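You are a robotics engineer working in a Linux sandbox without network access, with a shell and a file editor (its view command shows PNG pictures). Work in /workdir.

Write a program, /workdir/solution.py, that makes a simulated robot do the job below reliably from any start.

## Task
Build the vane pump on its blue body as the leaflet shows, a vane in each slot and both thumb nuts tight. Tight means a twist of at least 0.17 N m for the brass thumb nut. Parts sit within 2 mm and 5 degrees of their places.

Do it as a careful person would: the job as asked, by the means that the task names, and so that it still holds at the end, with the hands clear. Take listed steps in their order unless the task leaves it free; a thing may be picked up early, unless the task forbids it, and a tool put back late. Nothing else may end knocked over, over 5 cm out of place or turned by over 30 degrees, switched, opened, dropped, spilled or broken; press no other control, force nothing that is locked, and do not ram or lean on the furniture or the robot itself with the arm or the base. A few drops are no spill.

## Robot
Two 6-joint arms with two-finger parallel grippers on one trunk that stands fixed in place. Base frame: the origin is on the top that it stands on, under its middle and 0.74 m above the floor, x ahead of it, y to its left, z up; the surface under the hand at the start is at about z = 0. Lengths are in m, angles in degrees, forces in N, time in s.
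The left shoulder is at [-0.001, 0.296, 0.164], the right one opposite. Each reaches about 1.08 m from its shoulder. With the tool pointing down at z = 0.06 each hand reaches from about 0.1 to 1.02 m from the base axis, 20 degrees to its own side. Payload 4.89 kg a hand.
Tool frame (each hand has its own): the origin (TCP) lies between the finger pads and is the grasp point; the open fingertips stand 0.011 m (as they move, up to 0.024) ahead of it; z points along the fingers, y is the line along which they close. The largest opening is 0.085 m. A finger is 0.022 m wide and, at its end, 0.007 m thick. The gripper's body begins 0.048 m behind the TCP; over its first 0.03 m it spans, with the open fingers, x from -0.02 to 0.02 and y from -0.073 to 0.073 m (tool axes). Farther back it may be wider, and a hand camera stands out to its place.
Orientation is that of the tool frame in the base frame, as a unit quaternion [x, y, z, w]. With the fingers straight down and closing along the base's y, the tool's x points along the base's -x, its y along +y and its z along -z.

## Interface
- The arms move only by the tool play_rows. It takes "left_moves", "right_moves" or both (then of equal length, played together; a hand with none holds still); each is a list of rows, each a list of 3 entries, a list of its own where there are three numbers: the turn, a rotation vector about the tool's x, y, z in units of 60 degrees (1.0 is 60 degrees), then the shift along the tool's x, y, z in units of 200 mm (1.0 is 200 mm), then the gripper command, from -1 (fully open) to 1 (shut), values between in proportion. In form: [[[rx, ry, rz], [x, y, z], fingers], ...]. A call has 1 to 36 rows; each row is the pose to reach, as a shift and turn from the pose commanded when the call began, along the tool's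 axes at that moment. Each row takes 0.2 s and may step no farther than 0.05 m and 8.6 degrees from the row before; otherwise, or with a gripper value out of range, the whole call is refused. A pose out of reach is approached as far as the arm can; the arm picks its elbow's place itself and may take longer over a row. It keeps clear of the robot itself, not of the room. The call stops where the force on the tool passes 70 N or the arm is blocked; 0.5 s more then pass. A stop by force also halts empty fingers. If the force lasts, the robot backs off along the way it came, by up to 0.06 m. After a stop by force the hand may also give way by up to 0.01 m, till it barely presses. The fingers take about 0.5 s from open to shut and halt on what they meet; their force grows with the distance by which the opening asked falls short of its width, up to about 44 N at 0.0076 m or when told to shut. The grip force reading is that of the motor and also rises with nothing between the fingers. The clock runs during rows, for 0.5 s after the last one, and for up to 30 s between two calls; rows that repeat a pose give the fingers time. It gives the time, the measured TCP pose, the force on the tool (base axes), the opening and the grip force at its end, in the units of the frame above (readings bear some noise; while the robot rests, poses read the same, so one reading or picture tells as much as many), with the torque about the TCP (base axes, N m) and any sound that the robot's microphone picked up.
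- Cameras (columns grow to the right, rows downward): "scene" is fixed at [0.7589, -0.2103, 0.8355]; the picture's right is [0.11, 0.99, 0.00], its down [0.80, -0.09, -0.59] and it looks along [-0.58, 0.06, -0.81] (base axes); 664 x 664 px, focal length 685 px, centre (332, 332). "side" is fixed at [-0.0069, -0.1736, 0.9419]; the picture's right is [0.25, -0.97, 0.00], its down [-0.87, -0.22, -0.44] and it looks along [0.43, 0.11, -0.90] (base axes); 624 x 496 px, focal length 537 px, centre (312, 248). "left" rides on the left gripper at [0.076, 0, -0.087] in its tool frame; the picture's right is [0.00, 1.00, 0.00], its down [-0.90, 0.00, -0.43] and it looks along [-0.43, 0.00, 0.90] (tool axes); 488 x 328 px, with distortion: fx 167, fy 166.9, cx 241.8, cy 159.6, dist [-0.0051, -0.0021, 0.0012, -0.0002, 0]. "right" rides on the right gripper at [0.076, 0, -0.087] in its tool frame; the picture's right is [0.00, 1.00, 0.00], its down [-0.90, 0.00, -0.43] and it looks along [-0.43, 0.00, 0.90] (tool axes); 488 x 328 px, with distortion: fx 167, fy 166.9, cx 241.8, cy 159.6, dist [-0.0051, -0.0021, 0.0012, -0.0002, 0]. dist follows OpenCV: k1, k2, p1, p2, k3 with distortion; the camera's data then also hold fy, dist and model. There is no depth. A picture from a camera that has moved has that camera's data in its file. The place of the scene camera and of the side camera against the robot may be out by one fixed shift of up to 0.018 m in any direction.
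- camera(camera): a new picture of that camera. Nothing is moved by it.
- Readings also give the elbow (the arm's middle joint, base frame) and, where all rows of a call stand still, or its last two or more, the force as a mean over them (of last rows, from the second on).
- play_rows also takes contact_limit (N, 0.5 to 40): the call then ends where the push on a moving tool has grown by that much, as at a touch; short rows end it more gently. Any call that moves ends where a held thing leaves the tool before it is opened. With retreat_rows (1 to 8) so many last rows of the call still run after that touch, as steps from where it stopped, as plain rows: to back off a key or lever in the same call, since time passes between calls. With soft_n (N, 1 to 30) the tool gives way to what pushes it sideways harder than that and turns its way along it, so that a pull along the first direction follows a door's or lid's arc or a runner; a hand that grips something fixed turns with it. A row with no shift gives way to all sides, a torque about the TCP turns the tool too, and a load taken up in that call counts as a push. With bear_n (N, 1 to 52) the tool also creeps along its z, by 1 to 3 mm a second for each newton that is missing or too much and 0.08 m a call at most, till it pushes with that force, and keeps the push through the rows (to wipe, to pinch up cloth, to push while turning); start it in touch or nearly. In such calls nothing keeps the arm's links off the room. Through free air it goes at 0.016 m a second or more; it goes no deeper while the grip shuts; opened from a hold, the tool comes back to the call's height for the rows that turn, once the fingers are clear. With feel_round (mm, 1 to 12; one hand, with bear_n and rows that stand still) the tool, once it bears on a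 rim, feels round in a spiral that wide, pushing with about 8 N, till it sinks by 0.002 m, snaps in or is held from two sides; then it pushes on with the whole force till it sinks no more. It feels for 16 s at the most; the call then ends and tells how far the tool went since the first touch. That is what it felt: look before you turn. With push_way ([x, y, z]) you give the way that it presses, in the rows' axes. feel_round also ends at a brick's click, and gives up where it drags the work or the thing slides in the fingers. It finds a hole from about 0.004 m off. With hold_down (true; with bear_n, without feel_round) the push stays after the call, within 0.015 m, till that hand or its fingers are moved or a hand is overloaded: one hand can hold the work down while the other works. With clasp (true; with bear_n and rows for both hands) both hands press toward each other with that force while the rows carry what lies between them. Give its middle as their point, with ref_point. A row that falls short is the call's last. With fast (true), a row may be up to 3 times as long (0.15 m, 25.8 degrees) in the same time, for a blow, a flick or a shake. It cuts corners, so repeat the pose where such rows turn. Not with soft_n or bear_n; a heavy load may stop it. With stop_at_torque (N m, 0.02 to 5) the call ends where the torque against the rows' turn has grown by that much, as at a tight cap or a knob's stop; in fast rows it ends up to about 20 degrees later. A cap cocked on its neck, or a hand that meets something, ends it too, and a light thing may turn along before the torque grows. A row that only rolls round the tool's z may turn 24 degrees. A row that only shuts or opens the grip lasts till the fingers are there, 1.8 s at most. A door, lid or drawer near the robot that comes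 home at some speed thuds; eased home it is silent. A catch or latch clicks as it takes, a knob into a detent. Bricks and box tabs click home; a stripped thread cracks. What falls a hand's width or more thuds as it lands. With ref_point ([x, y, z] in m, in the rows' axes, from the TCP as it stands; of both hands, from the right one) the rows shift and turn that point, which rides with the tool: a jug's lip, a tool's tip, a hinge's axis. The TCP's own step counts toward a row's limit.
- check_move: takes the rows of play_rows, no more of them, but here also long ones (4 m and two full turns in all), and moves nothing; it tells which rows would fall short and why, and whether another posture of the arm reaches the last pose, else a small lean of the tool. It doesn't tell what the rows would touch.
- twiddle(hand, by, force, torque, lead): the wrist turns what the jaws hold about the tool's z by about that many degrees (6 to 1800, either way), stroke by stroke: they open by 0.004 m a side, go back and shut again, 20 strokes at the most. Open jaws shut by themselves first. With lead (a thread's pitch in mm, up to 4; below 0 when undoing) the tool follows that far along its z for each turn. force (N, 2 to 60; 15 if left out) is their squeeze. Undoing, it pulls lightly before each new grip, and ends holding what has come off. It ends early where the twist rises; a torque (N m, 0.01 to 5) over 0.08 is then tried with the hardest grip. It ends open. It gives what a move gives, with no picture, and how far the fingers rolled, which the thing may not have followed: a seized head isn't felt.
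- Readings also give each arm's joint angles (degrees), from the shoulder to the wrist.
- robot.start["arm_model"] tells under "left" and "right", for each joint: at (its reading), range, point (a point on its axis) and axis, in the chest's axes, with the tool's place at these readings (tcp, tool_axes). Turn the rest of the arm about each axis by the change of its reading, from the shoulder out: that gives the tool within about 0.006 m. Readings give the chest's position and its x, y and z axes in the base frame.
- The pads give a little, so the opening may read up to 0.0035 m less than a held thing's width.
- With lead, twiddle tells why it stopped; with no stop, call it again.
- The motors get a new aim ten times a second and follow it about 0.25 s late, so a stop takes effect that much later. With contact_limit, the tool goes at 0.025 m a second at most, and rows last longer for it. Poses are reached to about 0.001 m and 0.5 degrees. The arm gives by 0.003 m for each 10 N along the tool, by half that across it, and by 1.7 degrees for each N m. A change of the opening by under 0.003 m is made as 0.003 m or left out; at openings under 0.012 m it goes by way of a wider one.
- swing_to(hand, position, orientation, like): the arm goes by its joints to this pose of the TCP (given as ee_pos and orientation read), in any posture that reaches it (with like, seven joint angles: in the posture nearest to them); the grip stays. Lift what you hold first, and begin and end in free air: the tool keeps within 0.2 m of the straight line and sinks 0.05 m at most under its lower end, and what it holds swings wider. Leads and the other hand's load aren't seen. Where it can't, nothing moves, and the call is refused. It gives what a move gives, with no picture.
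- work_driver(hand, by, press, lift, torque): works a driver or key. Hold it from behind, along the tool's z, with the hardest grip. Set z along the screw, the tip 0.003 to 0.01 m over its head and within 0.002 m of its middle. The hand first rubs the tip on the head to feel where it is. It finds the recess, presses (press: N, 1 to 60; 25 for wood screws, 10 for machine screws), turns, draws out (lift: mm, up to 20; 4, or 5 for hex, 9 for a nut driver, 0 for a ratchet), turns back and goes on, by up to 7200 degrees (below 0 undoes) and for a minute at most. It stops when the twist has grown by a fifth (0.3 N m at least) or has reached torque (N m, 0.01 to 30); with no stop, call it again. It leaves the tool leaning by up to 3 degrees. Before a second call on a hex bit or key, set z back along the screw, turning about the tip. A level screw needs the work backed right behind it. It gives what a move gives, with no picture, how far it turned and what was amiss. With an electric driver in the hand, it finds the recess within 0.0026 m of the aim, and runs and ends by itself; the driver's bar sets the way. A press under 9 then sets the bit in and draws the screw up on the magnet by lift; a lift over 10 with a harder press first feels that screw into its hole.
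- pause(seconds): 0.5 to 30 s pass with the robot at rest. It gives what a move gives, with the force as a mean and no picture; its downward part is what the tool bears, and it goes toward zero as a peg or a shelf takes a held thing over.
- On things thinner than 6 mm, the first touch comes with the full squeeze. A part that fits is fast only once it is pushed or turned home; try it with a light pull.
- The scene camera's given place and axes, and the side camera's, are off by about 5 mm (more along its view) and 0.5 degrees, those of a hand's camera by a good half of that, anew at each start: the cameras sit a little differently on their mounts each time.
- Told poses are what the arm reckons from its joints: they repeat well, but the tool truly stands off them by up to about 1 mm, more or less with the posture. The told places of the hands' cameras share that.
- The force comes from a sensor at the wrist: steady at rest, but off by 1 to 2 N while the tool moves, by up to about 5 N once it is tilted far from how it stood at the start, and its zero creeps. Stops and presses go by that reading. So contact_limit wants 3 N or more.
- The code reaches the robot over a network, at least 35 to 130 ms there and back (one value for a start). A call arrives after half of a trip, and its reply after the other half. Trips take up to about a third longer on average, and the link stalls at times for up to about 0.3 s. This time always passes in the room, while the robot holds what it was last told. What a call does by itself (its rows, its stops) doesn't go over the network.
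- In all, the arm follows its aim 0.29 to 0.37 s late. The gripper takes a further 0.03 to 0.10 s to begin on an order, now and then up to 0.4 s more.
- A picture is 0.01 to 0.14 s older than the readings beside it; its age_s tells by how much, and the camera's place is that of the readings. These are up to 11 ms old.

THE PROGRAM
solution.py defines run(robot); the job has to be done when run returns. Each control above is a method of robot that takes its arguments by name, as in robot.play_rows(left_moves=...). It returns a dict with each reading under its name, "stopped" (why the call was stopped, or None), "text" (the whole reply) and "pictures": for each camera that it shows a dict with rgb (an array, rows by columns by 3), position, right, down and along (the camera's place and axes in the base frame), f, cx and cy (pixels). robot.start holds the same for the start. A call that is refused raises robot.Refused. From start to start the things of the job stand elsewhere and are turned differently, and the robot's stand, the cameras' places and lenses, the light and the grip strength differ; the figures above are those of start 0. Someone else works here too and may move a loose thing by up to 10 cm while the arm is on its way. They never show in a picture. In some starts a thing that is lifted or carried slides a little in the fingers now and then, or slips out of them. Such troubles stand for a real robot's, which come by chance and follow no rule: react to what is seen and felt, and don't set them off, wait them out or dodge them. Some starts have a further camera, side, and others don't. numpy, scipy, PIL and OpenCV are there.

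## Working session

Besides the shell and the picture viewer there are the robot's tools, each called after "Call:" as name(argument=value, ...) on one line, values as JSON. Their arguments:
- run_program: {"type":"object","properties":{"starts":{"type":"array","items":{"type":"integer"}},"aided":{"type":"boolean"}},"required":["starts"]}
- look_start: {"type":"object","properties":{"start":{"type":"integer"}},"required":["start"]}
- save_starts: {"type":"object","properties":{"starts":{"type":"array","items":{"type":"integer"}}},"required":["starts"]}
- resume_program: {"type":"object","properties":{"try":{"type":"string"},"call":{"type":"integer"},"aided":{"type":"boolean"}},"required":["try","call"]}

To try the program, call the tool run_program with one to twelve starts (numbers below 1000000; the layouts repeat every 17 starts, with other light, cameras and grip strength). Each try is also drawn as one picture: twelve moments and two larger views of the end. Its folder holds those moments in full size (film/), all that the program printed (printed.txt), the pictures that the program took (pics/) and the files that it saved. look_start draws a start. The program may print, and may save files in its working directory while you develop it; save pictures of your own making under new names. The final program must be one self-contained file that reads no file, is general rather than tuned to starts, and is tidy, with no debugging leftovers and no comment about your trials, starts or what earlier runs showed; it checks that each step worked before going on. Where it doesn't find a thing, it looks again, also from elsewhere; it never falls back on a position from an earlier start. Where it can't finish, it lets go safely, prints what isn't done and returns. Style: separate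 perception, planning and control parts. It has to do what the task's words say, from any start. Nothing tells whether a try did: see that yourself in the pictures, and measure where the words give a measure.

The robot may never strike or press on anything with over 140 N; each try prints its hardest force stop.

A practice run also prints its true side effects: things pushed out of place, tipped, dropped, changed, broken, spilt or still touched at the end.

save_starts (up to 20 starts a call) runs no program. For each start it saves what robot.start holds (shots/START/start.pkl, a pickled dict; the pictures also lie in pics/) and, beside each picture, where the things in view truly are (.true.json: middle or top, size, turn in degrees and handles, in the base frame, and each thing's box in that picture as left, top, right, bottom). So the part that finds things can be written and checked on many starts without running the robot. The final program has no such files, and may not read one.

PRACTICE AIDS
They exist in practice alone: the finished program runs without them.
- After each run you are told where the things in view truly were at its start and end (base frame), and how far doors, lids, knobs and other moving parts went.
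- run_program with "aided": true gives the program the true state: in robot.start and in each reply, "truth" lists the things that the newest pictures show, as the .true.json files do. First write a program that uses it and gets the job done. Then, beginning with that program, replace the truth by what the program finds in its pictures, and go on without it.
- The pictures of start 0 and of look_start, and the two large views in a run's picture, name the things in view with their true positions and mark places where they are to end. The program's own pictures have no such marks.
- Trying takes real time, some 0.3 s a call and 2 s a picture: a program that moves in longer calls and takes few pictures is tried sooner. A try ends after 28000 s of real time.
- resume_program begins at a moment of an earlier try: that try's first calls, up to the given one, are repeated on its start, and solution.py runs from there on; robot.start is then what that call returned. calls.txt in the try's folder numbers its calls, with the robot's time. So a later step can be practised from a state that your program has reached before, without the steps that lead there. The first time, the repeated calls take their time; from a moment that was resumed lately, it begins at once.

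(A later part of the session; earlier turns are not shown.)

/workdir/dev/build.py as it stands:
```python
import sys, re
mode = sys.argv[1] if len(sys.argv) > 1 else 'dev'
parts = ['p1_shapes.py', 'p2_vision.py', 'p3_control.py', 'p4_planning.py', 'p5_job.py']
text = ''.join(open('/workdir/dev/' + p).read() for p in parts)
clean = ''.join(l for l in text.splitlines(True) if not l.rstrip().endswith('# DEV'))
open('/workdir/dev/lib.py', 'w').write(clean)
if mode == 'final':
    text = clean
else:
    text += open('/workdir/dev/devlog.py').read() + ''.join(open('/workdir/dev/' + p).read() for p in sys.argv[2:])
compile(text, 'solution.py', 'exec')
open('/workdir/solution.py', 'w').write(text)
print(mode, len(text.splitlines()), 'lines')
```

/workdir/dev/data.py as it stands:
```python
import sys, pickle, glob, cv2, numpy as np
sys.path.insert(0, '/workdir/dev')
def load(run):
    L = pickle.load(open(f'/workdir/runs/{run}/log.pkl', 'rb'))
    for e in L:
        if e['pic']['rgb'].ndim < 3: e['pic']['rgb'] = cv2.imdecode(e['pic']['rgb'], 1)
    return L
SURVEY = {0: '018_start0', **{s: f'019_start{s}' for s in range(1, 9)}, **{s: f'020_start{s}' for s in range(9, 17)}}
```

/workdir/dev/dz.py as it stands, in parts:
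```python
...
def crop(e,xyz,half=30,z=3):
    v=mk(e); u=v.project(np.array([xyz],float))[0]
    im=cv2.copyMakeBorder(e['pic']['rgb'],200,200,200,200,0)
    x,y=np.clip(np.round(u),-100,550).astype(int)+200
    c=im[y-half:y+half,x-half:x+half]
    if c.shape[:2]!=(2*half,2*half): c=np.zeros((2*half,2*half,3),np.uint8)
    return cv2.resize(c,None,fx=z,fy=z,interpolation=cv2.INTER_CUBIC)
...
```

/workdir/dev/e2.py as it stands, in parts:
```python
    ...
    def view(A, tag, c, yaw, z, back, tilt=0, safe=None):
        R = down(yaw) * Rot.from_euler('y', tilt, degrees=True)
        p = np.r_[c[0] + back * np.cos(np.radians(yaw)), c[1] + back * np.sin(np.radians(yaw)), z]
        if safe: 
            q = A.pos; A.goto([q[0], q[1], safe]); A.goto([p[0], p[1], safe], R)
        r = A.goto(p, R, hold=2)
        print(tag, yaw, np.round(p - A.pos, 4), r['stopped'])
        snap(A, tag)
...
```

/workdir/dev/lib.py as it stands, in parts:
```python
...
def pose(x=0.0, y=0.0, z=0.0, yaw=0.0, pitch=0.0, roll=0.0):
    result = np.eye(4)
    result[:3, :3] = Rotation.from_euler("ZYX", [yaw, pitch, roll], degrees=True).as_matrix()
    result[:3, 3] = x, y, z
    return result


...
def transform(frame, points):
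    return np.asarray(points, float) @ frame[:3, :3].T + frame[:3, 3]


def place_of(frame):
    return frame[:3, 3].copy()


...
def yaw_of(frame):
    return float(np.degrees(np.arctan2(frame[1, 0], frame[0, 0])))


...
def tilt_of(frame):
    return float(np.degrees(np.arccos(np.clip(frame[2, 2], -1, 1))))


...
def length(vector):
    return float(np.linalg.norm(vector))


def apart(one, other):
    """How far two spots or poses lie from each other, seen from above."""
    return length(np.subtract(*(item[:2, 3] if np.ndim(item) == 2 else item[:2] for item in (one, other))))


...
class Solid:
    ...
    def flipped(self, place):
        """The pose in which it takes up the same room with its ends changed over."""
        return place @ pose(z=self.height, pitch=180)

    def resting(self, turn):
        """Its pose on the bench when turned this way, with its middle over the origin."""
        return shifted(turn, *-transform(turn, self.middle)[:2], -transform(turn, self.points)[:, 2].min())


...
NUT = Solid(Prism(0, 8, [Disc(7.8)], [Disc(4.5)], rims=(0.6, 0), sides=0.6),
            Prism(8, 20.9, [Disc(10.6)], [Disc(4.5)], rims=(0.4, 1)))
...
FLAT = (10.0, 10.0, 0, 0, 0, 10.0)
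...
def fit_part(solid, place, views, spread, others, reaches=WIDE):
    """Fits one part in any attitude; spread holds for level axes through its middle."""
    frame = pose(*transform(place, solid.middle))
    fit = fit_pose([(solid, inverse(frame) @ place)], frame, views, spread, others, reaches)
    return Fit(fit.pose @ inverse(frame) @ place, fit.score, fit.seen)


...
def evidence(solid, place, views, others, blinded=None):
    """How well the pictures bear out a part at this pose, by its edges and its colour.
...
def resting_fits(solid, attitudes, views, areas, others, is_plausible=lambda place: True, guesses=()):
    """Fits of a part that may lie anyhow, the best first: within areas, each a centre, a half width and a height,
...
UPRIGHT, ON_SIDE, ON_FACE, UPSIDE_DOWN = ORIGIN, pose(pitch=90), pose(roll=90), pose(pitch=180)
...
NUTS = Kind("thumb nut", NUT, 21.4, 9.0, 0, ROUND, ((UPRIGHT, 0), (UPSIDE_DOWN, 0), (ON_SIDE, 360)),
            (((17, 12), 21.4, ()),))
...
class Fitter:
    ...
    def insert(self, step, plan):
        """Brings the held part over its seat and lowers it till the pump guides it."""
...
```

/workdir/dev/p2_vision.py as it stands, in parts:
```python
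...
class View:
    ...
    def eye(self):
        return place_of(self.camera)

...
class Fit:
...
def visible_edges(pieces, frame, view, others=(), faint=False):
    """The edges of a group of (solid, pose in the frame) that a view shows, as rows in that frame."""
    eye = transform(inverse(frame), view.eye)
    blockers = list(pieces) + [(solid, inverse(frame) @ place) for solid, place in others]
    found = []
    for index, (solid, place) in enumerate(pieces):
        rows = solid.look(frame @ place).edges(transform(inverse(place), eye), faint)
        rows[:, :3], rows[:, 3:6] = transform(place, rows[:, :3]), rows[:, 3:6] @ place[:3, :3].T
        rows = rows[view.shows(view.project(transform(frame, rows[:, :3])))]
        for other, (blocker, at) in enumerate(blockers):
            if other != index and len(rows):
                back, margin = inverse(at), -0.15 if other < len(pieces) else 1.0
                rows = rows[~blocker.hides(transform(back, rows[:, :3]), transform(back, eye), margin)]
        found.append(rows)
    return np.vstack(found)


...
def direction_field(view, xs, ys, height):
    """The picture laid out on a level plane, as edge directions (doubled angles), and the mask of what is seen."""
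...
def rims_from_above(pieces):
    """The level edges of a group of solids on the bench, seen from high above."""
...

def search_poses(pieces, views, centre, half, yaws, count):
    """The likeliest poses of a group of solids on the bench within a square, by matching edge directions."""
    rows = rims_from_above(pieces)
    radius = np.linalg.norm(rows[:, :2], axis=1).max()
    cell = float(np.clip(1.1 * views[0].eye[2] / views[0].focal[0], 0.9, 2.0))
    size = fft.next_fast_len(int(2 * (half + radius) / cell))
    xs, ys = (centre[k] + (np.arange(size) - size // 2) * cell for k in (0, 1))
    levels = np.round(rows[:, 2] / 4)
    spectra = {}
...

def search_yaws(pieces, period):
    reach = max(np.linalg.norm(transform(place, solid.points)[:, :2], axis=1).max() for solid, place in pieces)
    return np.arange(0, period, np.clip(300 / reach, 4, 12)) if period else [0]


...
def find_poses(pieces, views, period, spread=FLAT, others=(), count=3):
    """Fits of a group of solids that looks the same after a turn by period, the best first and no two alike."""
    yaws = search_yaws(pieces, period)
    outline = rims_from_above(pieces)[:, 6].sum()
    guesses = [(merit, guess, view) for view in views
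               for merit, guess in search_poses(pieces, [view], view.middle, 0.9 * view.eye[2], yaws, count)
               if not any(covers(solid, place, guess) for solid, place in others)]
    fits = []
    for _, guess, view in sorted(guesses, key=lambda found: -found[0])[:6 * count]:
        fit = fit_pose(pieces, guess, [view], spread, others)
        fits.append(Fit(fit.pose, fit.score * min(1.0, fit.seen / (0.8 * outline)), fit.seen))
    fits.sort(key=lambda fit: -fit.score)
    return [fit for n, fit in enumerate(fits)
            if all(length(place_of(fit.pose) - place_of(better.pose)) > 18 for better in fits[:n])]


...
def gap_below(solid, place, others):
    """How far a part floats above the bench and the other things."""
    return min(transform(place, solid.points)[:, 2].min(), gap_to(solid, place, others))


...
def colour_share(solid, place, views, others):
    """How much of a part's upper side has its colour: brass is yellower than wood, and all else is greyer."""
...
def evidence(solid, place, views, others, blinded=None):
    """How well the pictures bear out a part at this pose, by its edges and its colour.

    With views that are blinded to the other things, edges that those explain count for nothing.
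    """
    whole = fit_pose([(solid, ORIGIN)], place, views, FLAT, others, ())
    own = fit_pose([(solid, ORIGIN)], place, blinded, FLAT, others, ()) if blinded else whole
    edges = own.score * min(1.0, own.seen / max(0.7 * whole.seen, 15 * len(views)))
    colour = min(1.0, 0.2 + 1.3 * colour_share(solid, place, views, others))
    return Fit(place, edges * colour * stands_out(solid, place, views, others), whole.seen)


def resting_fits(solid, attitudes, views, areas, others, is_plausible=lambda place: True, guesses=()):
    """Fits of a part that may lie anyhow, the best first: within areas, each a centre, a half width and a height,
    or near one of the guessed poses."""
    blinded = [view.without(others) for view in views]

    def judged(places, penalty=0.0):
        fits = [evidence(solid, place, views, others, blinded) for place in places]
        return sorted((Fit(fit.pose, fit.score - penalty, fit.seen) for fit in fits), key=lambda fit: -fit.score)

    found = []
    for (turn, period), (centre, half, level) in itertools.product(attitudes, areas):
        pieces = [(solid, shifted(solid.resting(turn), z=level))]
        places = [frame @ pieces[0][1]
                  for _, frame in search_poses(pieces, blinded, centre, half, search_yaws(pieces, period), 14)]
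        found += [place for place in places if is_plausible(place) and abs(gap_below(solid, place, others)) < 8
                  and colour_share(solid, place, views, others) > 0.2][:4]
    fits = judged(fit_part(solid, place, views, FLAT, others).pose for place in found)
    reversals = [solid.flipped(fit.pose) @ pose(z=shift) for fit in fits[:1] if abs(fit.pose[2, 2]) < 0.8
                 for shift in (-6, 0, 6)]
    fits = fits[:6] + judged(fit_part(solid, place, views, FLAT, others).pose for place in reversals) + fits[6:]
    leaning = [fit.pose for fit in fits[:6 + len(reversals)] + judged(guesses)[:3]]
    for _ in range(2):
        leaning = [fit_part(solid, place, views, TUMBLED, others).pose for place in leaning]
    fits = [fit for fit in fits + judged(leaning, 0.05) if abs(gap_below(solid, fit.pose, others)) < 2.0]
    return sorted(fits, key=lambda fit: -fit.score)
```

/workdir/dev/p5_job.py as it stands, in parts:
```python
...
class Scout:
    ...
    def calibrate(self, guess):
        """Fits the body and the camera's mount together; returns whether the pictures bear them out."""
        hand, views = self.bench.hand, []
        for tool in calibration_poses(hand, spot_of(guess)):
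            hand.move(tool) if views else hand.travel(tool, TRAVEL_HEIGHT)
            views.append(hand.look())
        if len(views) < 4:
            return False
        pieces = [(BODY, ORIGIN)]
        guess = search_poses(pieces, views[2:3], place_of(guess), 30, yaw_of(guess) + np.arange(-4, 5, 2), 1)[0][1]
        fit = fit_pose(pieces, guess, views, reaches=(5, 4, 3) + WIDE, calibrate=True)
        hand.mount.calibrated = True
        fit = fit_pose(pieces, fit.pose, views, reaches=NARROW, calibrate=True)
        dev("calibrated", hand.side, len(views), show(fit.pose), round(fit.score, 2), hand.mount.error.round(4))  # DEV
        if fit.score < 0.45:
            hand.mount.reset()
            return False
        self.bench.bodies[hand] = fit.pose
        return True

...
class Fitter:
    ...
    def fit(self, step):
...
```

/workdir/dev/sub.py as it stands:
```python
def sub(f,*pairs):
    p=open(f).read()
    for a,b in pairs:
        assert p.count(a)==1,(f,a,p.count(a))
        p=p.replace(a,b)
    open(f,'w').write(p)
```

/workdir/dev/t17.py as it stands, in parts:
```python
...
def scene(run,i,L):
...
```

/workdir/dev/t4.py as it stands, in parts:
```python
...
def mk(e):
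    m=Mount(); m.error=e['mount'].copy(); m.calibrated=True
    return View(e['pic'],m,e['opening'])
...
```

```bash
cd /workdir/dev && cat > /tmp/c.py <<'EOF'
import sys; sys.path.insert(0,'/workdir/dev')
from dz import *
cases=[('032_start17',164,(252,-271,24)),('032_start17',167,(252,-271,24)),('030_start1',143,(202,-369,10)),('030_start1',146,(202,-369,10)),('029_start9',34,(337,-28,11)),('031_start10',195,(331,-169,11))]
rows=[]
for r,i,p in cases:
    L=load(r)
    rows.append(np.hstack([crop(L[i+k],p,27,5) for k in range(3)]))
cv2.imwrite('/tmp/a.png',np.vstack([np.hstack(rows[i:i+2]) for i in range(0,6,2)])[...,::-1])
EOF
python /tmp/c.py
```

```text
(no output)
```

View /tmp/a.png

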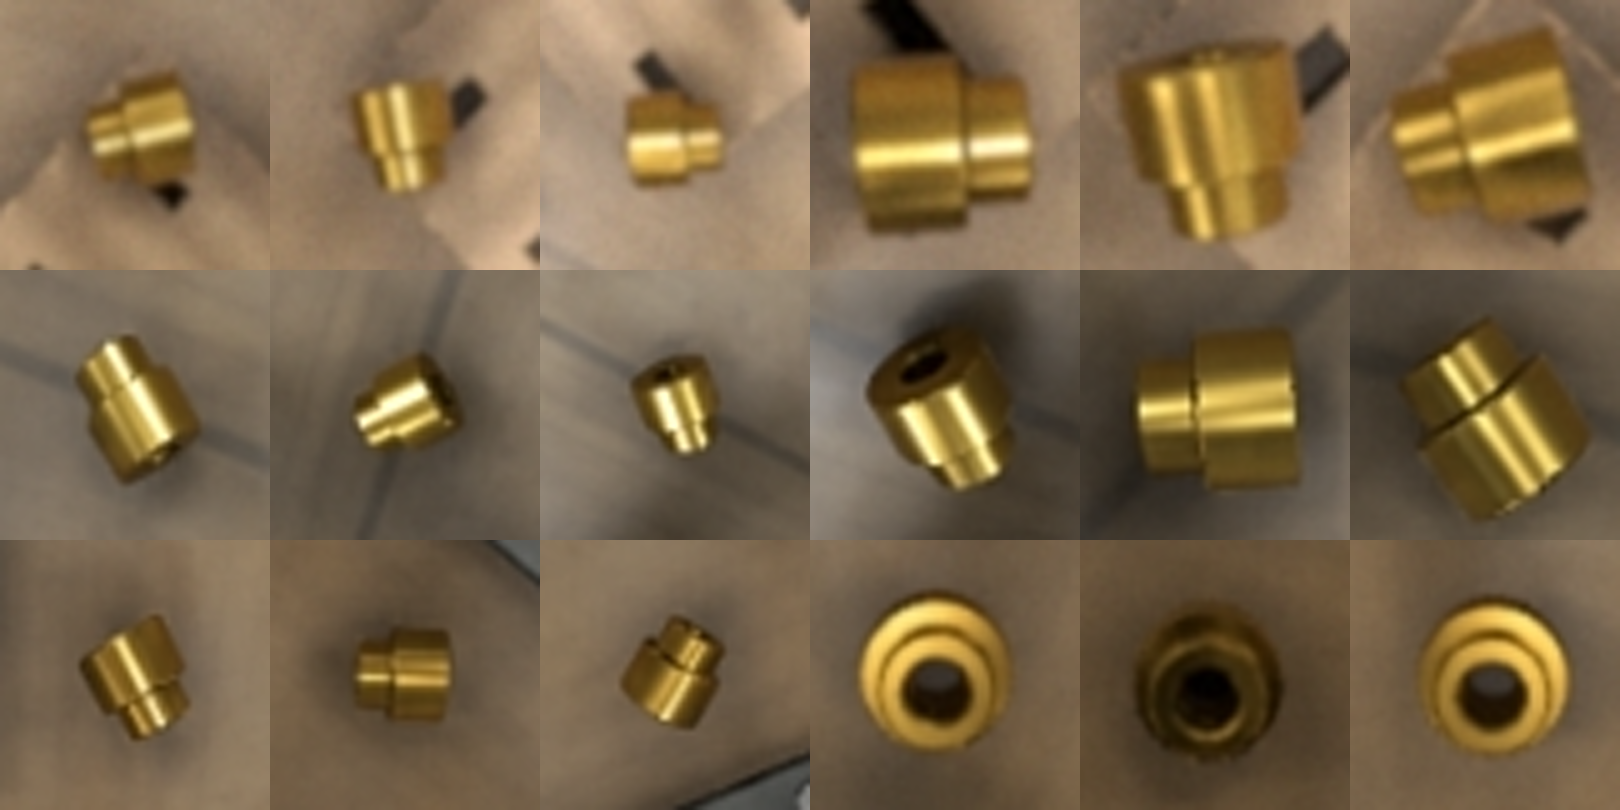

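```bash
cd /workdir/dev && cat > t21.py <<'EOF'
from t17 import *
CASES=[('032_start17',164,(252,-271,24),14),('032_start17',167,(252,-271,24),14),('030_start1',143,(202,-369,10),0),('030_start1',146,(202,-369,10),0),('029_start9',34,(337,-28,11),0),('031_start10',209,(363,-204,11),0),('030_start1',152,(401,114,10),0),('031_start10',195,(331,-169,11),0),('030_start1',137,(401,-239,11),0)]
for run,first,c,level in CASES[int(sys.argv[1])::2]:
    L=load(run); views=[mk(e) for e in L[first:first+3]]
    try: others=scene(run,first,L)
    except Exception as e: others=[]
    others=[(s,p) for s,p in others if s is not NUT or apart(p,np.array(c))>10]
    row=[]
    for yaw in range(0,360,20):
        p=pose(*c[:2],level,yaw)@NUT.resting(ON_SIDE)
        f=fit_part(NUT,p,views,FLAT,others); e=evidence(NUT,f.pose,views,others)
        row.append((round(e.score,2),round(np.degrees(np.arctan2(f.pose[1,2],f.pose[0,2])))%360,round(length(transform(f.pose,NUT.middle)-c),1)))
    t0=time.time()
    fits=resting_fits(NUT,NUTS.attitudes,views,[(np.array(c[:2])+[7,-4],35,level)],others)
    print(run[4:],first,sorted(row)[::-1][:3],'\n     search',[(round(f.score,2),round(tilt_of(f.pose)),round(np.degrees(np.arctan2(f.pose[1,2],f.pose[0,2])))%360,round(length(transform(f.pose,NUT.middle)-c),1)) for f in fits[:3]],f'{time.time()-t0:.0f}s',flush=True)
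EOF
(python t21.py 0 > /tmp/o0 2>&1 & python t21.py 1 > /tmp/o1 2>&1; wait; cat /tmp/o0 /tmp/o1)
```

```text
start17 164 [(0.57, 127, 0.9), (0.56, 127, 0.9), (0.42, 230, 1.6)] 
     search [(0.54, 90, 216, 9.4), (0.41, 0, 0, 3.3), (0.39, 90, 22, 8.1)] 4s
start1 143 [(0.63, 51, 0.8), (0.63, 50, 0.8), (0.62, 51, 0.8)] 
     search [(0.56, 90, 146, 2.4), (0.52, 90, 145, 7.0), (0.48, 90, 324, 1.5)] 4s
start9 34 [(0.64, 126, 1.6), (0.62, 125, 1.5), (0.6, 124, 1.5)] 
     search [(0.45, 90, 32, 8.5), (0.44, 90, 207, 1.0), (0.43, 90, 226, 1.4)] 4s
start1 152 [(0.6, 270, 1.2), (0.6, 268, 1.1), (0.59, 272, 1.3)] 
     search [(0.45, 90, 168, 1.2), (0.41, 90, 354, 4.8), (0.36, 0, 0, 0.9)] 4s
start1 137 [(0.33, 138, 1.4), (0.32, 311, 0.6), (0.3, 290, 1.4)] 
     search [(0.74, 180, 0, 1.3), (0.69, 180, 268, 1.0), (0.33, 0, 0, 1.0)] 2s
start17 167 [(0.51, 125, 0.6), (0.46, 128, 0.6), (0.33, 312, 0.8)] 
     search [(0.37, 85, 218, 9.6), (0.29, 0, 0, 4.6), (0.27, 90, 218, 10.0)] 3s
start1 146 [(0.63, 50, 0.7), (0.62, 50, 0.7), (0.55, 54, 0.7)] 
     search [(0.64, 90, 50, 1.9), (0.62, 90, 50, 0.8), (0.44, 90, 229, 8.7)] 4s
start10 209 [(0.59, 92, 1.4), (0.59, 90, 1.4), (0.58, 90, 1.4)] 
     search [(0.46, 90, 5, 2.1), (0.44, 90, 191, 3.0), (0.35, 0, 0, 1.6)] 4s
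start10 195 [(0.34, 322, 1.8), (0.34, 223, 2.1), (0.34, 145, 1.8)] 
     search [(0.61, 180, 0, 1.3), (0.58, 179, 201, 1.2), (0.4, 0, 0, 1.1)] 3s
```

```bash
cd /workdir/dev && python - <<'EOF'
from sub import sub
p=open('p2_vision.py').read()
a=p.index('def search_poses('); b=p.index('def search_yaws(')
p=p[:a]+'''def merit_maps(pieces, views, centre, half):
    """For a group of solids on the bench within a square: the grid's xs and ys, and a function of the group's yaw
    that tells for each cell how well the directions of its edges match those in the pictures."""
    rows = rims_from_above(pieces)
    radius = np.linalg.norm(rows[:, :2], axis=1).max()
    cell = float(np.clip(1.1 * views[0].eye[2] / views[0].focal[0], 0.9, 2.0))
    size = fft.next_fast_len(int(2 * (half + radius) / cell))
    xs, ys = (centre[k] + (np.arange(size) - size // 2) * cell for k in (0, 1))
    inside = np.outer(abs(ys - centre[1]) <= half, abs(xs - centre[0]) <= half)
    levels = np.round(rows[:, 2] / 4)
    spectra = {}
    for level in np.unique(levels):
        fields, seen = zip(*(direction_field(view, xs, ys, rows[levels == level, 2].mean()) for view in views))
        directions = np.sum(fields, 0) / np.maximum(np.sum(seen, 0), len(views) / 2)
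        blurred = cv2.GaussianBlur(np.dstack([directions.real, directions.imag]).astype(np.float32), (0, 0), 0.7)
        spectra[level] = fft.fft2(blurred[..., 0] + 1j * blurred[..., 1])

    def merits(yaw):
        turn = np.exp(1j * np.radians(yaw))
        spots = (rows[:, 0] + 1j * rows[:, 1]) * turn / cell
        normals = 1j * (rows[:, 3] + 1j * rows[:, 4]) * turn
        total = 0
        for level, spectrum in spectra.items():
            template, own = np.zeros((size, size), np.complex64), levels == level
            np.add.at(template, (np.round(spots.imag[own]).astype(int), np.round(spots.real[own]).astype(int)),
                      (normals ** 2 * rows[:, 6])[own])
            total = total + spectrum * np.conj(fft.fft2(template))
        return np.where(inside, fft.ifft2(total).real / rows[:, 6].sum(), -1.0)

    return xs, ys, merits


def search_poses(pieces, views, centre, half, yaws, count, sectors=1):
    """For each sector of the yaws, a list of the likeliest poses within a square, each with its merit."""
    xs, ys, merits = merit_maps(pieces, views, centre, half)
    spacing = max(8.0, np.linalg.norm(rims_from_above(pieces)[:, :2], axis=1).max() / 3)
    lists = []
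    for sector in np.array_split(yaws, sectors):
        best, best_yaw = np.full((len(ys), len(xs)), -1.0), np.zeros((len(ys), len(xs)))
        for yaw in sector:
            merit = merits(yaw)
            best_yaw[merit > best], best = yaw, np.maximum(best, merit)
        lists.append([])
        for _ in range(count):
            row, column = np.unravel_index(best.argmax(), best.shape)
            lists[-1].append((float(best[row, column]), pose(xs[column], ys[row], 0, best_yaw[row, column])))
            best[np.hypot(xs - xs[column], (ys - ys[row])[:, None]) < spacing] = -1
    return lists


'''+p[b:]
open('p2_vision.py','w').write(p)
sub('p2_vision.py',
("view.middle, 0.9 * view.eye[2], yaws, count)","view.middle, 0.9 * view.eye[2], yaws, count)[0]"),
('''        places = [frame @ pieces[0][1]
                  for _, frame in search_poses(pieces, blinded, centre, half, search_yaws(pieces, period), 14)]
        found += [place for place in places if is_plausible(place) and abs(gap_below(solid, place, others)) < 8
                  and colour_share(solid, place, views, others) > 0.2][:4]
''','''        sectors = max(1, period // 90)
        for frames in search_poses(pieces, blinded, centre, half, search_yaws(pieces, period), 14, sectors):
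            found += itertools.islice(filter(may_be, (frame @ pieces[0][1] for _, frame in frames)), 2 + 2 // sectors)
'''),
('''    found = []
    for (turn, period), (centre''','''    def may_be(place):
        return (is_plausible(place) and abs(gap_below(solid, place, others)) < 8
                and colour_share(solid, place, views, others) > (0.6 if solid is NUT else 0.2))

    found = []
    for (turn, period), (centre'''),
('''    reversals = [solid.flipped(fit.pose) @ pose(z=shift) for fit in fits[:1] if abs(fit.pose[2, 2]) < 0.8
                 for shift in (-6, 0, 6)]
    fits = fits[:6] + judged(fit_part(solid, place, views, FLAT, others).pose for place in reversals) + fits[6:]
    leaning = [fit.pose for fit in fits[:6 + len(reversals)] + judged(guesses)[:3]]
''','''    leaning = [fit.pose for fit in fits[:6] + judged(guesses)[:3]]
'''),
('''    colour = min(1.0, 0.2 + 1.3 * colour_share(solid, place, views, others))
''','''    share = colour_share(solid, place, views, others)
    colour = min(1.0, 1.3 * share ** 2 if solid is NUT else 0.2 + 1.3 * share)
'''))
sub('p5_job.py',("        guess = search_poses(pieces, views[2:3], place_of(guess), 30, yaw_of(guess) + np.arange(-4, 5, 2), 1)[0][1]\n",
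"        [[(_, guess)]] = search_poses(pieces, views[2:3], place_of(guess), 30, yaw_of(guess) + np.arange(-4, 5, 2), 1)\n"))
EOF
python build.py; sed -i 's/round(length(transform(f.pose,NUT.middle)-c),1)) for f in fits/round(length(transform(f.pose,NUT.middle)-c),1),round(colour_share(NUT,f.pose,views,others),2)) for f in fits/; s/range(0,360,20)/range(0,360,400)/' t21.py; (python t21.py 0 > /tmp/o0 2>&1 & python t21.py 1 > /tmp/o1 2>&1; wait; cat /tmp/o0 /tmp/o1 | grep search);  (python t17.py 0 > /tmp/o0 & python t17.py 1 > /tmp/o1; wait; cat /tmp/o0 /tmp/o1 | cut -c1-120)
```

```text
dev 2026 lines
     search [(0.41, 0, 0, 3.3, 0.89), (0.35, 90, 216, 9.4, 0.71), (0.34, 166, 276, 3.5, 0.9)] 4s
     search [(0.48, 90, 328, 2.1, 0.92), (0.44, 90, 146, 2.4, 0.78), (0.4, 0, 0, 7.5, 0.85)] 4s
     search [(0.62, 90, 125, 1.5, 0.97), (0.59, 92, 124, 2.3, 0.97), (0.49, 90, 22, 1.0, 0.98)] 4s
     search [(0.33, 90, 270, 1.2, 0.66), (0.33, 90, 270, 1.2, 0.66), (0.31, 164, 58, 2.5, 0.85)] 4s
     search [(0.66, 180, 0, 1.3, 0.83), (0.61, 180, 268, 1.0, 0.83), (0.33, 90, 132, 3.3, 0.85)] 3s
     search [(0.37, 90, 128, 5.2, 0.88), (0.28, 90, 222, 1.5, 0.97), (0.26, 90, 26, 1.7, 0.97)] 4s
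     search [(0.64, 90, 50, 1.9, 0.97), (0.62, 90, 50, 0.8, 0.98), (0.39, 90, 229, 8.6, 0.81)] 4s
     search [(0.38, 90, 350, 1.7, 0.81), (0.37, 90, 348, 1.9, 0.81), (0.28, 90, 191, 3.0, 0.7)] 4s
     search [(0.61, 180, 0, 1.3, 0.99), (0.58, 179, 201, 1.2, 0.99), (0.4, 0, 0, 1.1, 0.99)] 4s
start0 46 226 194 [([1, -1, 1], 90, 193, 0.54), ([7, 1, 1], 90, 12, 0.52), ([1, 0, 2], 92, 195, 0.5), ([1, 0, 2], 91, 19
start0 49 131 194 [([1, 0, 1], 90, 193, 0.55), ([1, 0, 1], 90, 192, 0.5), ([1, 0, 2], 90, 192, 0.47), ([7, 1, 1], 90, 12
start0 52 130 194 [([1, 0, 1], 90, 192, 0.58), ([1, 0, 1], 89, 192, 0.54), ([7, 1, 1], 90, 12, 0.5), ([7, 2, 1], 90, 12,
start6 46 155 25 [([0, -1, 1], 90, 26, 0.66), ([-6, -3, 1], 90, 206, 0.65), ([1, -1, 0], 89, 26, 0.6), ([-35, -17, 1], 9
start12 48 226 80 [([0, 1, 1], 90, 77, 0.61), ([-1, -5, 0], 90, 257, 0.58), ([0, -5, -1], 90, 257, 0.51), ([0, -5, -1], 
start12 51 131 80 [([0, 1, 1], 90, 82, 0.57), ([-1, -5, 0], 90, 260, 0.49), ([-5, -27, 2], 95, 261, 0.4), ([-5, -28, 0],
start12 54 131 80 [([-1, 0, 1], 90, 81, 0.56), ([-1, -5, 0], 90, 258, 0.51), ([-1, 1, 0], 91, 82, 0.46), ([-1, -6, 1], 8
start14 644 232 None [([0, 1, 1], 90, 22, 0.54), ([-5, -1, 1], 90, 202, 0.49), ([0, 2, 1], 93, 25, 0.35), ([-35, -16, 1]
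start14 647 191 None [([0, 1, 1], 90, 25, 0.49), ([-6, -2, 1], 90, 205, 0.46), ([0, 1, 1], 87, 25, 0.41), ([-6, -1, 2], 
start14 650 136 None [([0, 1, 1], 90, 23, 0.52), ([-6, -2, 1], 90, 204, 0.48), ([-7, -1, 2], 87, 205, 0.42), ([-1, 1, 2]
start14 66 228 None [([0, -1, 1], 90, 41, 0.61), ([-5, -5, 1], 90, 223, 0.52), ([-30, -25, 1], 90, 216, 0.33), ([-20, -1
start6 43 225 25 [([0, 0, 1], 90, 25, 0.58), ([-5, -3, 1], 90, 205, 0.51), ([0, 0, -1], 89, 25, 0.46), ([16, 6, 1], 90, 
start7 43 229 63 [([1, 0, 1], 90, 62, 0.61), ([-1, -6, 0], 90, 242, 0.57), ([9, 15, 0], 90, 243, 0.51), ([12, 20, 1], 90
start7 46 133 63 [([1, 0, 1], 90, 61, 0.55), ([1, 0, 1], 90, 62, 0.49), ([-2, -5, 0], 90, 244, 0.48), ([2, -1, 0], 88, 6
start12 128 226 None [([-1, 1, 1], 90, 75, 0.56), ([4, 17, 1], 90, 251, 0.39), ([0, 1, 1], 90, 72, 0.3), ([-6, -34, 15],
start12 131 131 None [([-1, 1, 1], 90, 74, 0.32), ([-1, 1, 3], 88, 74, 0.3), ([-5, -29, 41], 0, 0, 0.19), ([-26, -8, 41]
start3 39 130 None [([-1, 0, 1], 90, 245, 0.57), ([2, 6, 1], 90, 67, 0.53), ([0, 0, 1], 89, 245, 0.4), ([11, 27, 1], 90,
start3 42 130 None [([-1, 0, 1], 90, 245, 0.53), ([1, 6, 1], 90, 66, 0.51), ([1, 6, 1], 88, 66, 0.39), ([-1, 0, 1], 91, 
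start9 63 229 None [([-1, 0, 1], 90, 359, 0.63), ([-1, 0, 1], 90, 359, 0.63), ([-7, 1, 1], 90, 180, 0.58), ([-7, 1, 1], 
```

```bash
cd /workdir/dev && wc -l p*.py && cat p1_shapes.py
```

```text
   333 p1_shapes.py
   399 p2_vision.py
   267 p3_control.py
   320 p4_planning.py
   649 p5_job.py
    82 proto.py
    10 proto2.py
    11 proto3.py
    32 proto4.py
    78 protolib.py
  2181 total
"""Builds the vane pump: dowels, shaft, cam ring, rotor, vanes, cover and thumb nuts, in the leaflet's order.

Lengths are in mm and angles in degrees; poses are 4 x 4 matrices in the base frame.
The parts are GEOMETRY (shapes), PERCEPTION (pictures to poses), CONTROL (the hands),
PLANNING (grasps, ways and the choice of hand) and THE JOB (the steps with their checks).
"""
import copy
import functools
import itertools
from dataclasses import dataclass, field

import cv2
import numpy as np
from scipy import fft
from scipy.spatial import ConvexHull
from scipy.spatial.transform import Rotation

# ====================================================================================== GEOMETRY

EDGE_SPACING = 1.8
ORIGIN = np.eye(4)


def pose(x=0.0, y=0.0, z=0.0, yaw=0.0, pitch=0.0, roll=0.0):
    result = np.eye(4)
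    result[:3, :3] = Rotation.from_euler("ZYX", [yaw, pitch, roll], degrees=True).as_matrix()
    result[:3, 3] = x, y, z
    return result


def shifted(frame, x=0.0, y=0.0, z=0.0):
    return pose(x, y, z) @ frame


def at_height(frame, z):
    return shifted(frame, z=z - frame[2, 3])


def inverse(frame):
    return np.linalg.inv(frame)


def transform(frame, points):
    return np.asarray(points, float) @ frame[:3, :3].T + frame[:3, 3]


def place_of(frame):
    return frame[:3, 3].copy()


def spot_of(frame):
    return frame[:2, 3].copy()


def yaw_of(frame):
    return float(np.degrees(np.arctan2(frame[1, 0], frame[0, 0])))


def turn_of(frame):
    return Rotation.from_matrix(frame[:3, :3]).as_rotvec(degrees=True)


def tilt_of(frame):
    return float(np.degrees(np.arccos(np.clip(frame[2, 2], -1, 1))))


def wrapped(angle, period=360.0):
    return (angle + period / 2) % period - period / 2


def polar(radius, angle):
    return radius * np.array([np.cos(np.radians(angle)), np.sin(np.radians(angle))])


def length(vector):
    return float(np.linalg.norm(vector))


def apart(one, other):
    """How far two spots or poses lie from each other, seen from above."""
    return length(np.subtract(*(item[:2, 3] if np.ndim(item) == 2 else item[:2] for item in (one, other))))


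def left_of(vectors):
    return np.stack([-vectors[..., 1], vectors[..., 0]], -1)


class Disc:
    def __init__(self, radius, centre=(0.0, 0.0)):
        self.radius, self.centre = radius, np.array(centre, float)

    def distance(self, xy):
        return np.hypot(xy[..., 0] - self.centre[0], xy[..., 1] - self.centre[1]) - self.radius

    def rim(self, start=0.0, end=360.0):
        count = max(4, int(np.radians(end - start) * self.radius / min(EDGE_SPACING, self.radius / 2.5)))
        normals = polar(1.0, start + (np.arange(count) + 0.5) / count * (end - start)).T
        return self.centre + self.radius * normals, left_of(normals)

    def uprights(self, eye):
        away = eye[:2] - self.centre
        if length(away) <= self.radius:
            return np.zeros((0, 2))
        bearing = np.degrees(np.arctan2(away[1], away[0]))
        half = np.degrees(np.arccos(self.radius / length(away)))
        return self.centre + polar(self.radius, bearing + np.array([-half, half])).T


class Polygon:
    """A convex outline with its corners in counter-clockwise order."""

    def __init__(self, corners):
        self.corners = np.array(corners, float)
        self.sides = np.roll(self.corners, -1, 0) - self.corners
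        self.normals = -left_of(self.sides) / np.linalg.norm(self.sides, axis=1, keepdims=True)

    def distance(self, xy):
        return (xy @ self.normals.T - (self.corners * self.normals).sum(1)).max(-1)

    def rim(self):
        points, tangents = [], []
        for corner, side in zip(self.corners, self.sides):
            span = length(side)
            count = max(3, int(span / (EDGE_SPACING if span < 60 else 2 * EDGE_SPACING)))
            points.append(corner + np.linspace(1.2 / span, 1 - 1.2 / span, count)[:, None] * side)
            tangents.append(np.tile(side / span, (count, 1)))
        return np.vstack(points), np.vstack(tangents)

    def uprights(self, eye):
        return self.corners


def rectangle(size_x, size_y, centre=(0.0, 0.0), angle=0.0):
    corners = np.array([[1, 1], [-1, 1], [-1, -1], [1, -1]]) * [size_x / 2, size_y / 2]
    return Polygon(corners @ pose(yaw=angle)[:2, :2].T + centre)


def hexagon(across_flats, centre=(0.0, 0.0)):
    return Polygon(polar(across_flats / np.sqrt(3), 30 + 60 * np.arange(6)).T + centre)


class Prism:
    """Outlines less holes, drawn up between two heights. Marks are further lines on its top."""

    def __init__(self, low, high, outlines, holes=(), marks=(), rims=(0.5, 1.0), sides=0.7):
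        self.low, self.high, self.outlines, self.holes = low, high, list(outlines), list(holes)
        self.side_weight = sides
        points, tangents = (np.vstack(part) for part in zip(*(s.rim() for s in self.outlines + self.holes)))
        on_rim = abs(self.distance(points)) < 0.01
        points, tangents = points[on_rim], tangents[on_rim]
        self.centre = (points.min(0) + points.max(0)) / 2
        self.radius = np.linalg.norm(points - self.centre, axis=1).max() + 1.5
        lines = [(points, tangents, low, rims[0]), (points, tangents, high, rims[1])]
        lines += [(*mark, high, 1.0) for mark in marks]
        self.rims = np.vstack([np.c_[p, np.full(len(p), z), t, np.zeros(len(p)), np.full(len(p), weight)]
                               for p, t, z, weight in lines])

    def distance(self, xy):
        return np.max([np.min([s.distance(xy) for s in self.outlines], 0)] + [-h.distance(xy) for h in self.holes], 0)

    def points(self):
        """Points on its rims and, more thinly, on the walls between them."""
        foot = self.rims[self.rims[:, 2] == self.low, :3]
        walls = [foot[::3] + [0, 0, rise] for rise in np.arange(10, self.high - self.low - 4, 10)]
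        return np.vstack([self.rims[:, :3], *walls])

    def edges(self, eye):
        """Rows of point, tangent and weight for the rims and for the upright edges seen from the eye."""
        feet = np.vstack([s.uprights(eye) for s in self.outlines + self.holes])
        feet = feet[abs(self.distance(feet)) < 0.01]
        heights = np.arange(self.low + 1.5, self.high - 1.0, 1.3 * EDGE_SPACING)
        uprights = [[*foot, z, 0, 0, 1, self.side_weight] for foot in feet for z in heights]
        return np.vstack([self.rims, np.reshape(uprights, (-1, 7))])

    def hides(self, points, eye, margin):
        ray = eye - points
        rise = np.where(abs(ray[:, 2]) < 1e-6, 1e-6, ray[:, 2])
        levels = np.array([[self.low - margin], [self.high + margin]])
        crossings = np.sort((levels - points[:, 2]) / rise, axis=0)
        run = np.maximum(np.linalg.norm(ray[:, :2], axis=1), 1e-6)
        nearest = ((self.centre - points[:, :2]) * ray[:, :2]).sum(1) / run ** 2
        miss = np.linalg.norm(points[:, :2] + nearest[:, None] * ray[:, :2] - self.centre, axis=1)
        half = np.sqrt(np.maximum((self.radius + margin) ** 2 - miss ** 2, 0)) / run
        clear = (max(margin, 0) * 2) / np.linalg.norm(ray, axis=1)
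        first = np.max([crossings[0], nearest - half, clear], 0)
        last = np.min([crossings[1], nearest + half, np.ones(len(points))], 0)
        hidden = last > first
        steps = first[hidden, None] + np.linspace(0, 1, 12) ** 1.5 * (last - first)[hidden, None]
        samples = points[hidden, None, :2] + steps[..., None] * ray[hidden, None, :2]
        hidden[hidden] = self.distance(samples).min(1) < margin
        return hidden


class Solid:
    """A shape made of prisms. A steel rod on its side mirrors the bench in its flanks and shows as a thinner gleam,
    which is made for the bearing at which its upper side lies in its own frame."""

    def __init__(self, *prisms, gleam=None):
        self.prisms, self.gleam = prisms, gleam
        self.height = max(prism.high for prism in prisms)
        self.points = np.vstack([prism.points() for prism in prisms])
        self.middle = np.array([0, 0, self.height / 2])
        self.radius = float(np.linalg.norm(self.points[:, :2], axis=1).max())

    def core(self):
        """Points all through its inside."""
        step = 1.0 if self.radius < 20 else 3.0
        across = np.arange(-round(self.radius / step), round(self.radius / step) + 1) * step
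        grid = np.stack(np.meshgrid(across, across, np.arange(1.2, self.height, step)), -1).reshape(-1, 3)
        return grid[self.distance(grid) < -1.1]

    def look(self, place):
        """The shape that the eye makes out at this pose."""
        if self.gleam is None or abs(place[2, 2]) > 0.8:
            return self
        return self.gleam(5 * round(np.degrees(np.arctan2(place[2, 1], place[2, 0])) / 5))

    def upper_side(self, place):
        """Points just under the faces that look upward at this pose."""
        upper = self.core[self.distance(self.core + (2.6 if self.radius < 20 else 7.0) * place[2, :3]) > 0]
        return upper[::len(upper) // 150 + 1]

    def hides(self, points, eye, margin):
        return np.any([prism.hides(points, eye, margin) for prism in self.prisms], 0)

    def distance(self, points):
        return np.min([np.max([p.distance(points[:, :2]), points[:, 2] - p.high, p.low - points[:, 2]], 0)
                       for p in self.prisms], 0)

    def edges(self, eye, faint=False):
        rows = np.vstack([prism.edges(eye) for prism in self.prisms])
        rows = rows[(rows[:, 6] > 0) | faint]
        return rows[~self.hides(rows[:, :3], eye, -0.15)]

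    def flipped(self, place):
        """The pose in which it takes up the same room with its ends changed over."""
        return place @ pose(z=self.height, pitch=180)

    def resting(self, turn):
        """Its pose on the bench when turned this way, with its middle over the origin."""
        return shifted(turn, *-transform(turn, self.middle)[:2], -transform(turn, self.points)[:, 2].min())


@functools.lru_cache(maxsize=None)
def dowel_gleam(_):
    return Solid(Prism(CHAMFER, 48 - CHAMFER, [Disc(2.5)], rims=(0.7, 0.7), sides=1))


@functools.lru_cache(maxsize=None)
def shaft_gleam(up):
    return Solid(Prism(CHAMFER, 33, [Disc(4.5, polar(1.8, up))], rims=(1, 0), sides=0.6),
                 Prism(33.2, 56.8, [rectangle(0.2, 8.8, polar(7.4, up), up)], rims=(1.5, 1.5), sides=0.7),
                 Prism(57, 96 - CHAMFER, [Disc(4.0, polar(1.6, up))], rims=(0, 1), sides=0.6))


# The parts, each in a frame with its origin in the middle of its foot.
EAR_CIRCLE = 45.6
STUDS = [polar(EAR_CIRCLE, angle) for angle in (20, 200)]
DOWEL_HOLES = [polar(EAR_CIRCLE, angle) for angle in (110, 305)]
PLATE_TOP, BODY_TOP, RING_TOP, COVER_TOP, STUD_TOP = 7.5, 40.0, 66.0, 75.0, 85.8
DOWEL_FOOT, SHAFT_FOOT, VANE_CIRCLE, CHAMFER = 26.0, 8.0, 20.2, 0.6
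FLANGE = [Disc(39.9)] + [Disc(9.25, ear) for ear in STUDS + DOWEL_HOLES]
EAR_HOLES = [Disc(4.35, ear) for ear in STUDS + DOWEL_HOLES]
PORTS = [Disc(radius).rim(angle - 34, angle + 34) for radius in (20.5, 25.4) for angle in (0, 180)]
BOLTS = [Disc(5.0, (x, y)) for x in (-52.6, 52.6) for y in (-52.6, 52.6)]
FITTINGS = [rectangle(22, 12, polar(49, angle), angle) for angle in (160, 250)]

BODY = Solid(
    Prism(0, PLATE_TOP, [rectangle(121.2, 121.2)], rims=(0, 0.6), sides=0),
    Prism(PLATE_TOP, PLATE_TOP + 4, BOLTS, rims=(0, 0.2), sides=0),
    Prism(15, 27, FITTINGS, rims=(0, 0), sides=0),
    Prism(PLATE_TOP, BODY_TOP - CHAMFER, FLANGE, [Disc(7.05)] + [Disc(4.0, hole) for hole in DOWEL_HOLES], PORTS,
          rims=(0, 1), sides=0),
    *[Prism(BODY_TOP, STUD_TOP - CHAMFER / 2, [Disc(3.3, stud)], rims=(0, 0.3), sides=0.4) for stud in STUDS])
RING = Solid(Prism(0, 26.0, FLANGE, [Disc(31.4, (0, 3.3))] + EAR_HOLES))
COVER = Solid(Prism(0, 8.5, FLANGE, EAR_HOLES, rims=(0.3, 1)),
              Prism(8.5, 24.8, [Disc(13.4)], [Disc(6.45)], rims=(0, 1), sides=0.3))
SLOTS = [rectangle(20, 5.9, polar(22, angle), angle) for angle in range(0, 360, 60)]
ROTOR = Solid(Prism(0, 26.0, [Disc(26.7)], [hexagon(15.5)] + SLOTS, rims=(0.3, 1), sides=0.4))
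NUT = Solid(Prism(0, 8, [Disc(7.8)], [Disc(4.5)], rims=(0.6, 0), sides=0.6),
            Prism(8, 20.9, [Disc(10.6)], [Disc(4.5)], rims=(0.4, 1)))
DOWEL = Solid(Prism(0, 48, [Disc(3.3)], rims=(0.7, 1), sides=0),
              Prism(CHAMFER, 48 - CHAMFER, [Disc(3.85)], rims=(0.4, 0), sides=1), gleam=dowel_gleam)
SHAFT = Solid(Prism(0, 33, [Disc(6.85)], rims=(0.5, 0), sides=1),
              Prism(33, 57, [hexagon(15.0)], rims=(0.3, 0.7), sides=0.7),
              Prism(57, 96, [Disc(6.1)], rims=(0, 1), sides=1), gleam=shaft_gleam)
VANE = Solid(Prism(0, 26, [rectangle(14.8, 4.9)], rims=(1, 1), sides=1))

# The wooden holder, with the places of what stands in it.
HOLDER_FLOOR, HOLDER_TOP = 5.0, 14.0
HOLDER_DOWELS = [pose(x, 40, HOLDER_FLOOR) for x in (-48, 48)]
HOLDER_SHAFT = pose(0, 40, HOLDER_FLOOR)
HOLDER_VANES = [pose(x, y, HOLDER_FLOOR) for y in (-8, -46) for x in (-48, 0, 48)]
HOLDER = Solid(Prism(0, HOLDER_TOP, [rectangle(140, 130)],
                     [rectangle(16, 6, place_of(p)[:2]) for p in HOLDER_VANES]
                     + [Disc(4.5, place_of(p)[:2]) for p in HOLDER_DOWELS] + [Disc(7.3, place_of(HOLDER_SHAFT)[:2])],
                     rims=(0.3, 0.6), sides=0.3))


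def fingertips(opening):
    """How far the fingertips stand ahead of the TCP at this opening."""
    return np.sqrt(57.5 ** 2 - (opening / 2 - 5.7) ** 2) - 33.0


def box_corners(x, y, z):
    return np.array(list(itertools.product(x, y, z)), float)


def gripper_hulls(opening):
    """Convex pieces of the gripper in the tool frame, each as its corner points."""
    half, tip = opening / 2, fingertips(opening)
    finger = [
        box_corners((-11, 11), (half, half + 7.5), (tip - 38, tip)),
        np.vstack([box_corners((-8, 8), (half + 5, half + 12), (tip - 8,)),
                   box_corners((-13.5, 13.5), (half + 2, half + 16), (tip - 36, tip - 50))]),
        np.vstack([box_corners((-19.5, 19.5), (half + 1.5, half + 13), (tip - 38, tip - 50)),
                   box_corners((-19.5, 19.5), (7, 20), (-82,))]),
        np.vstack([box_corners((-13.5, 13.5), (half + 10, half + 31), (tip - 46, tip - 56)),
                   box_corners((-13.5, 13.5), (half / 6 + 50, half / 6 + 66), (-78,))]),
    ]
    palm = np.vstack([box_corners((-20, 20), (-18, 18), (-48.5,)), box_corners((-33, 33), (-35, 35), (-85, -110))])
    return finger + [piece * [1, -1, 1] for piece in finger] + [palm]


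CAMERA_HOUSING = box_corners((30, 104), (-24, 24), (-76, -125))


@functools.lru_cache(maxsize=None)
def gripper_shape(opening):
    """The corners of the gripper with its camera, and the planes of its convex pieces."""
    pieces = gripper_hulls(opening) + [CAMERA_HOUSING]
    return np.vstack(pieces), [np.unique(ConvexHull(piece).equations.round(6), axis=0) for piece in pieces]
```

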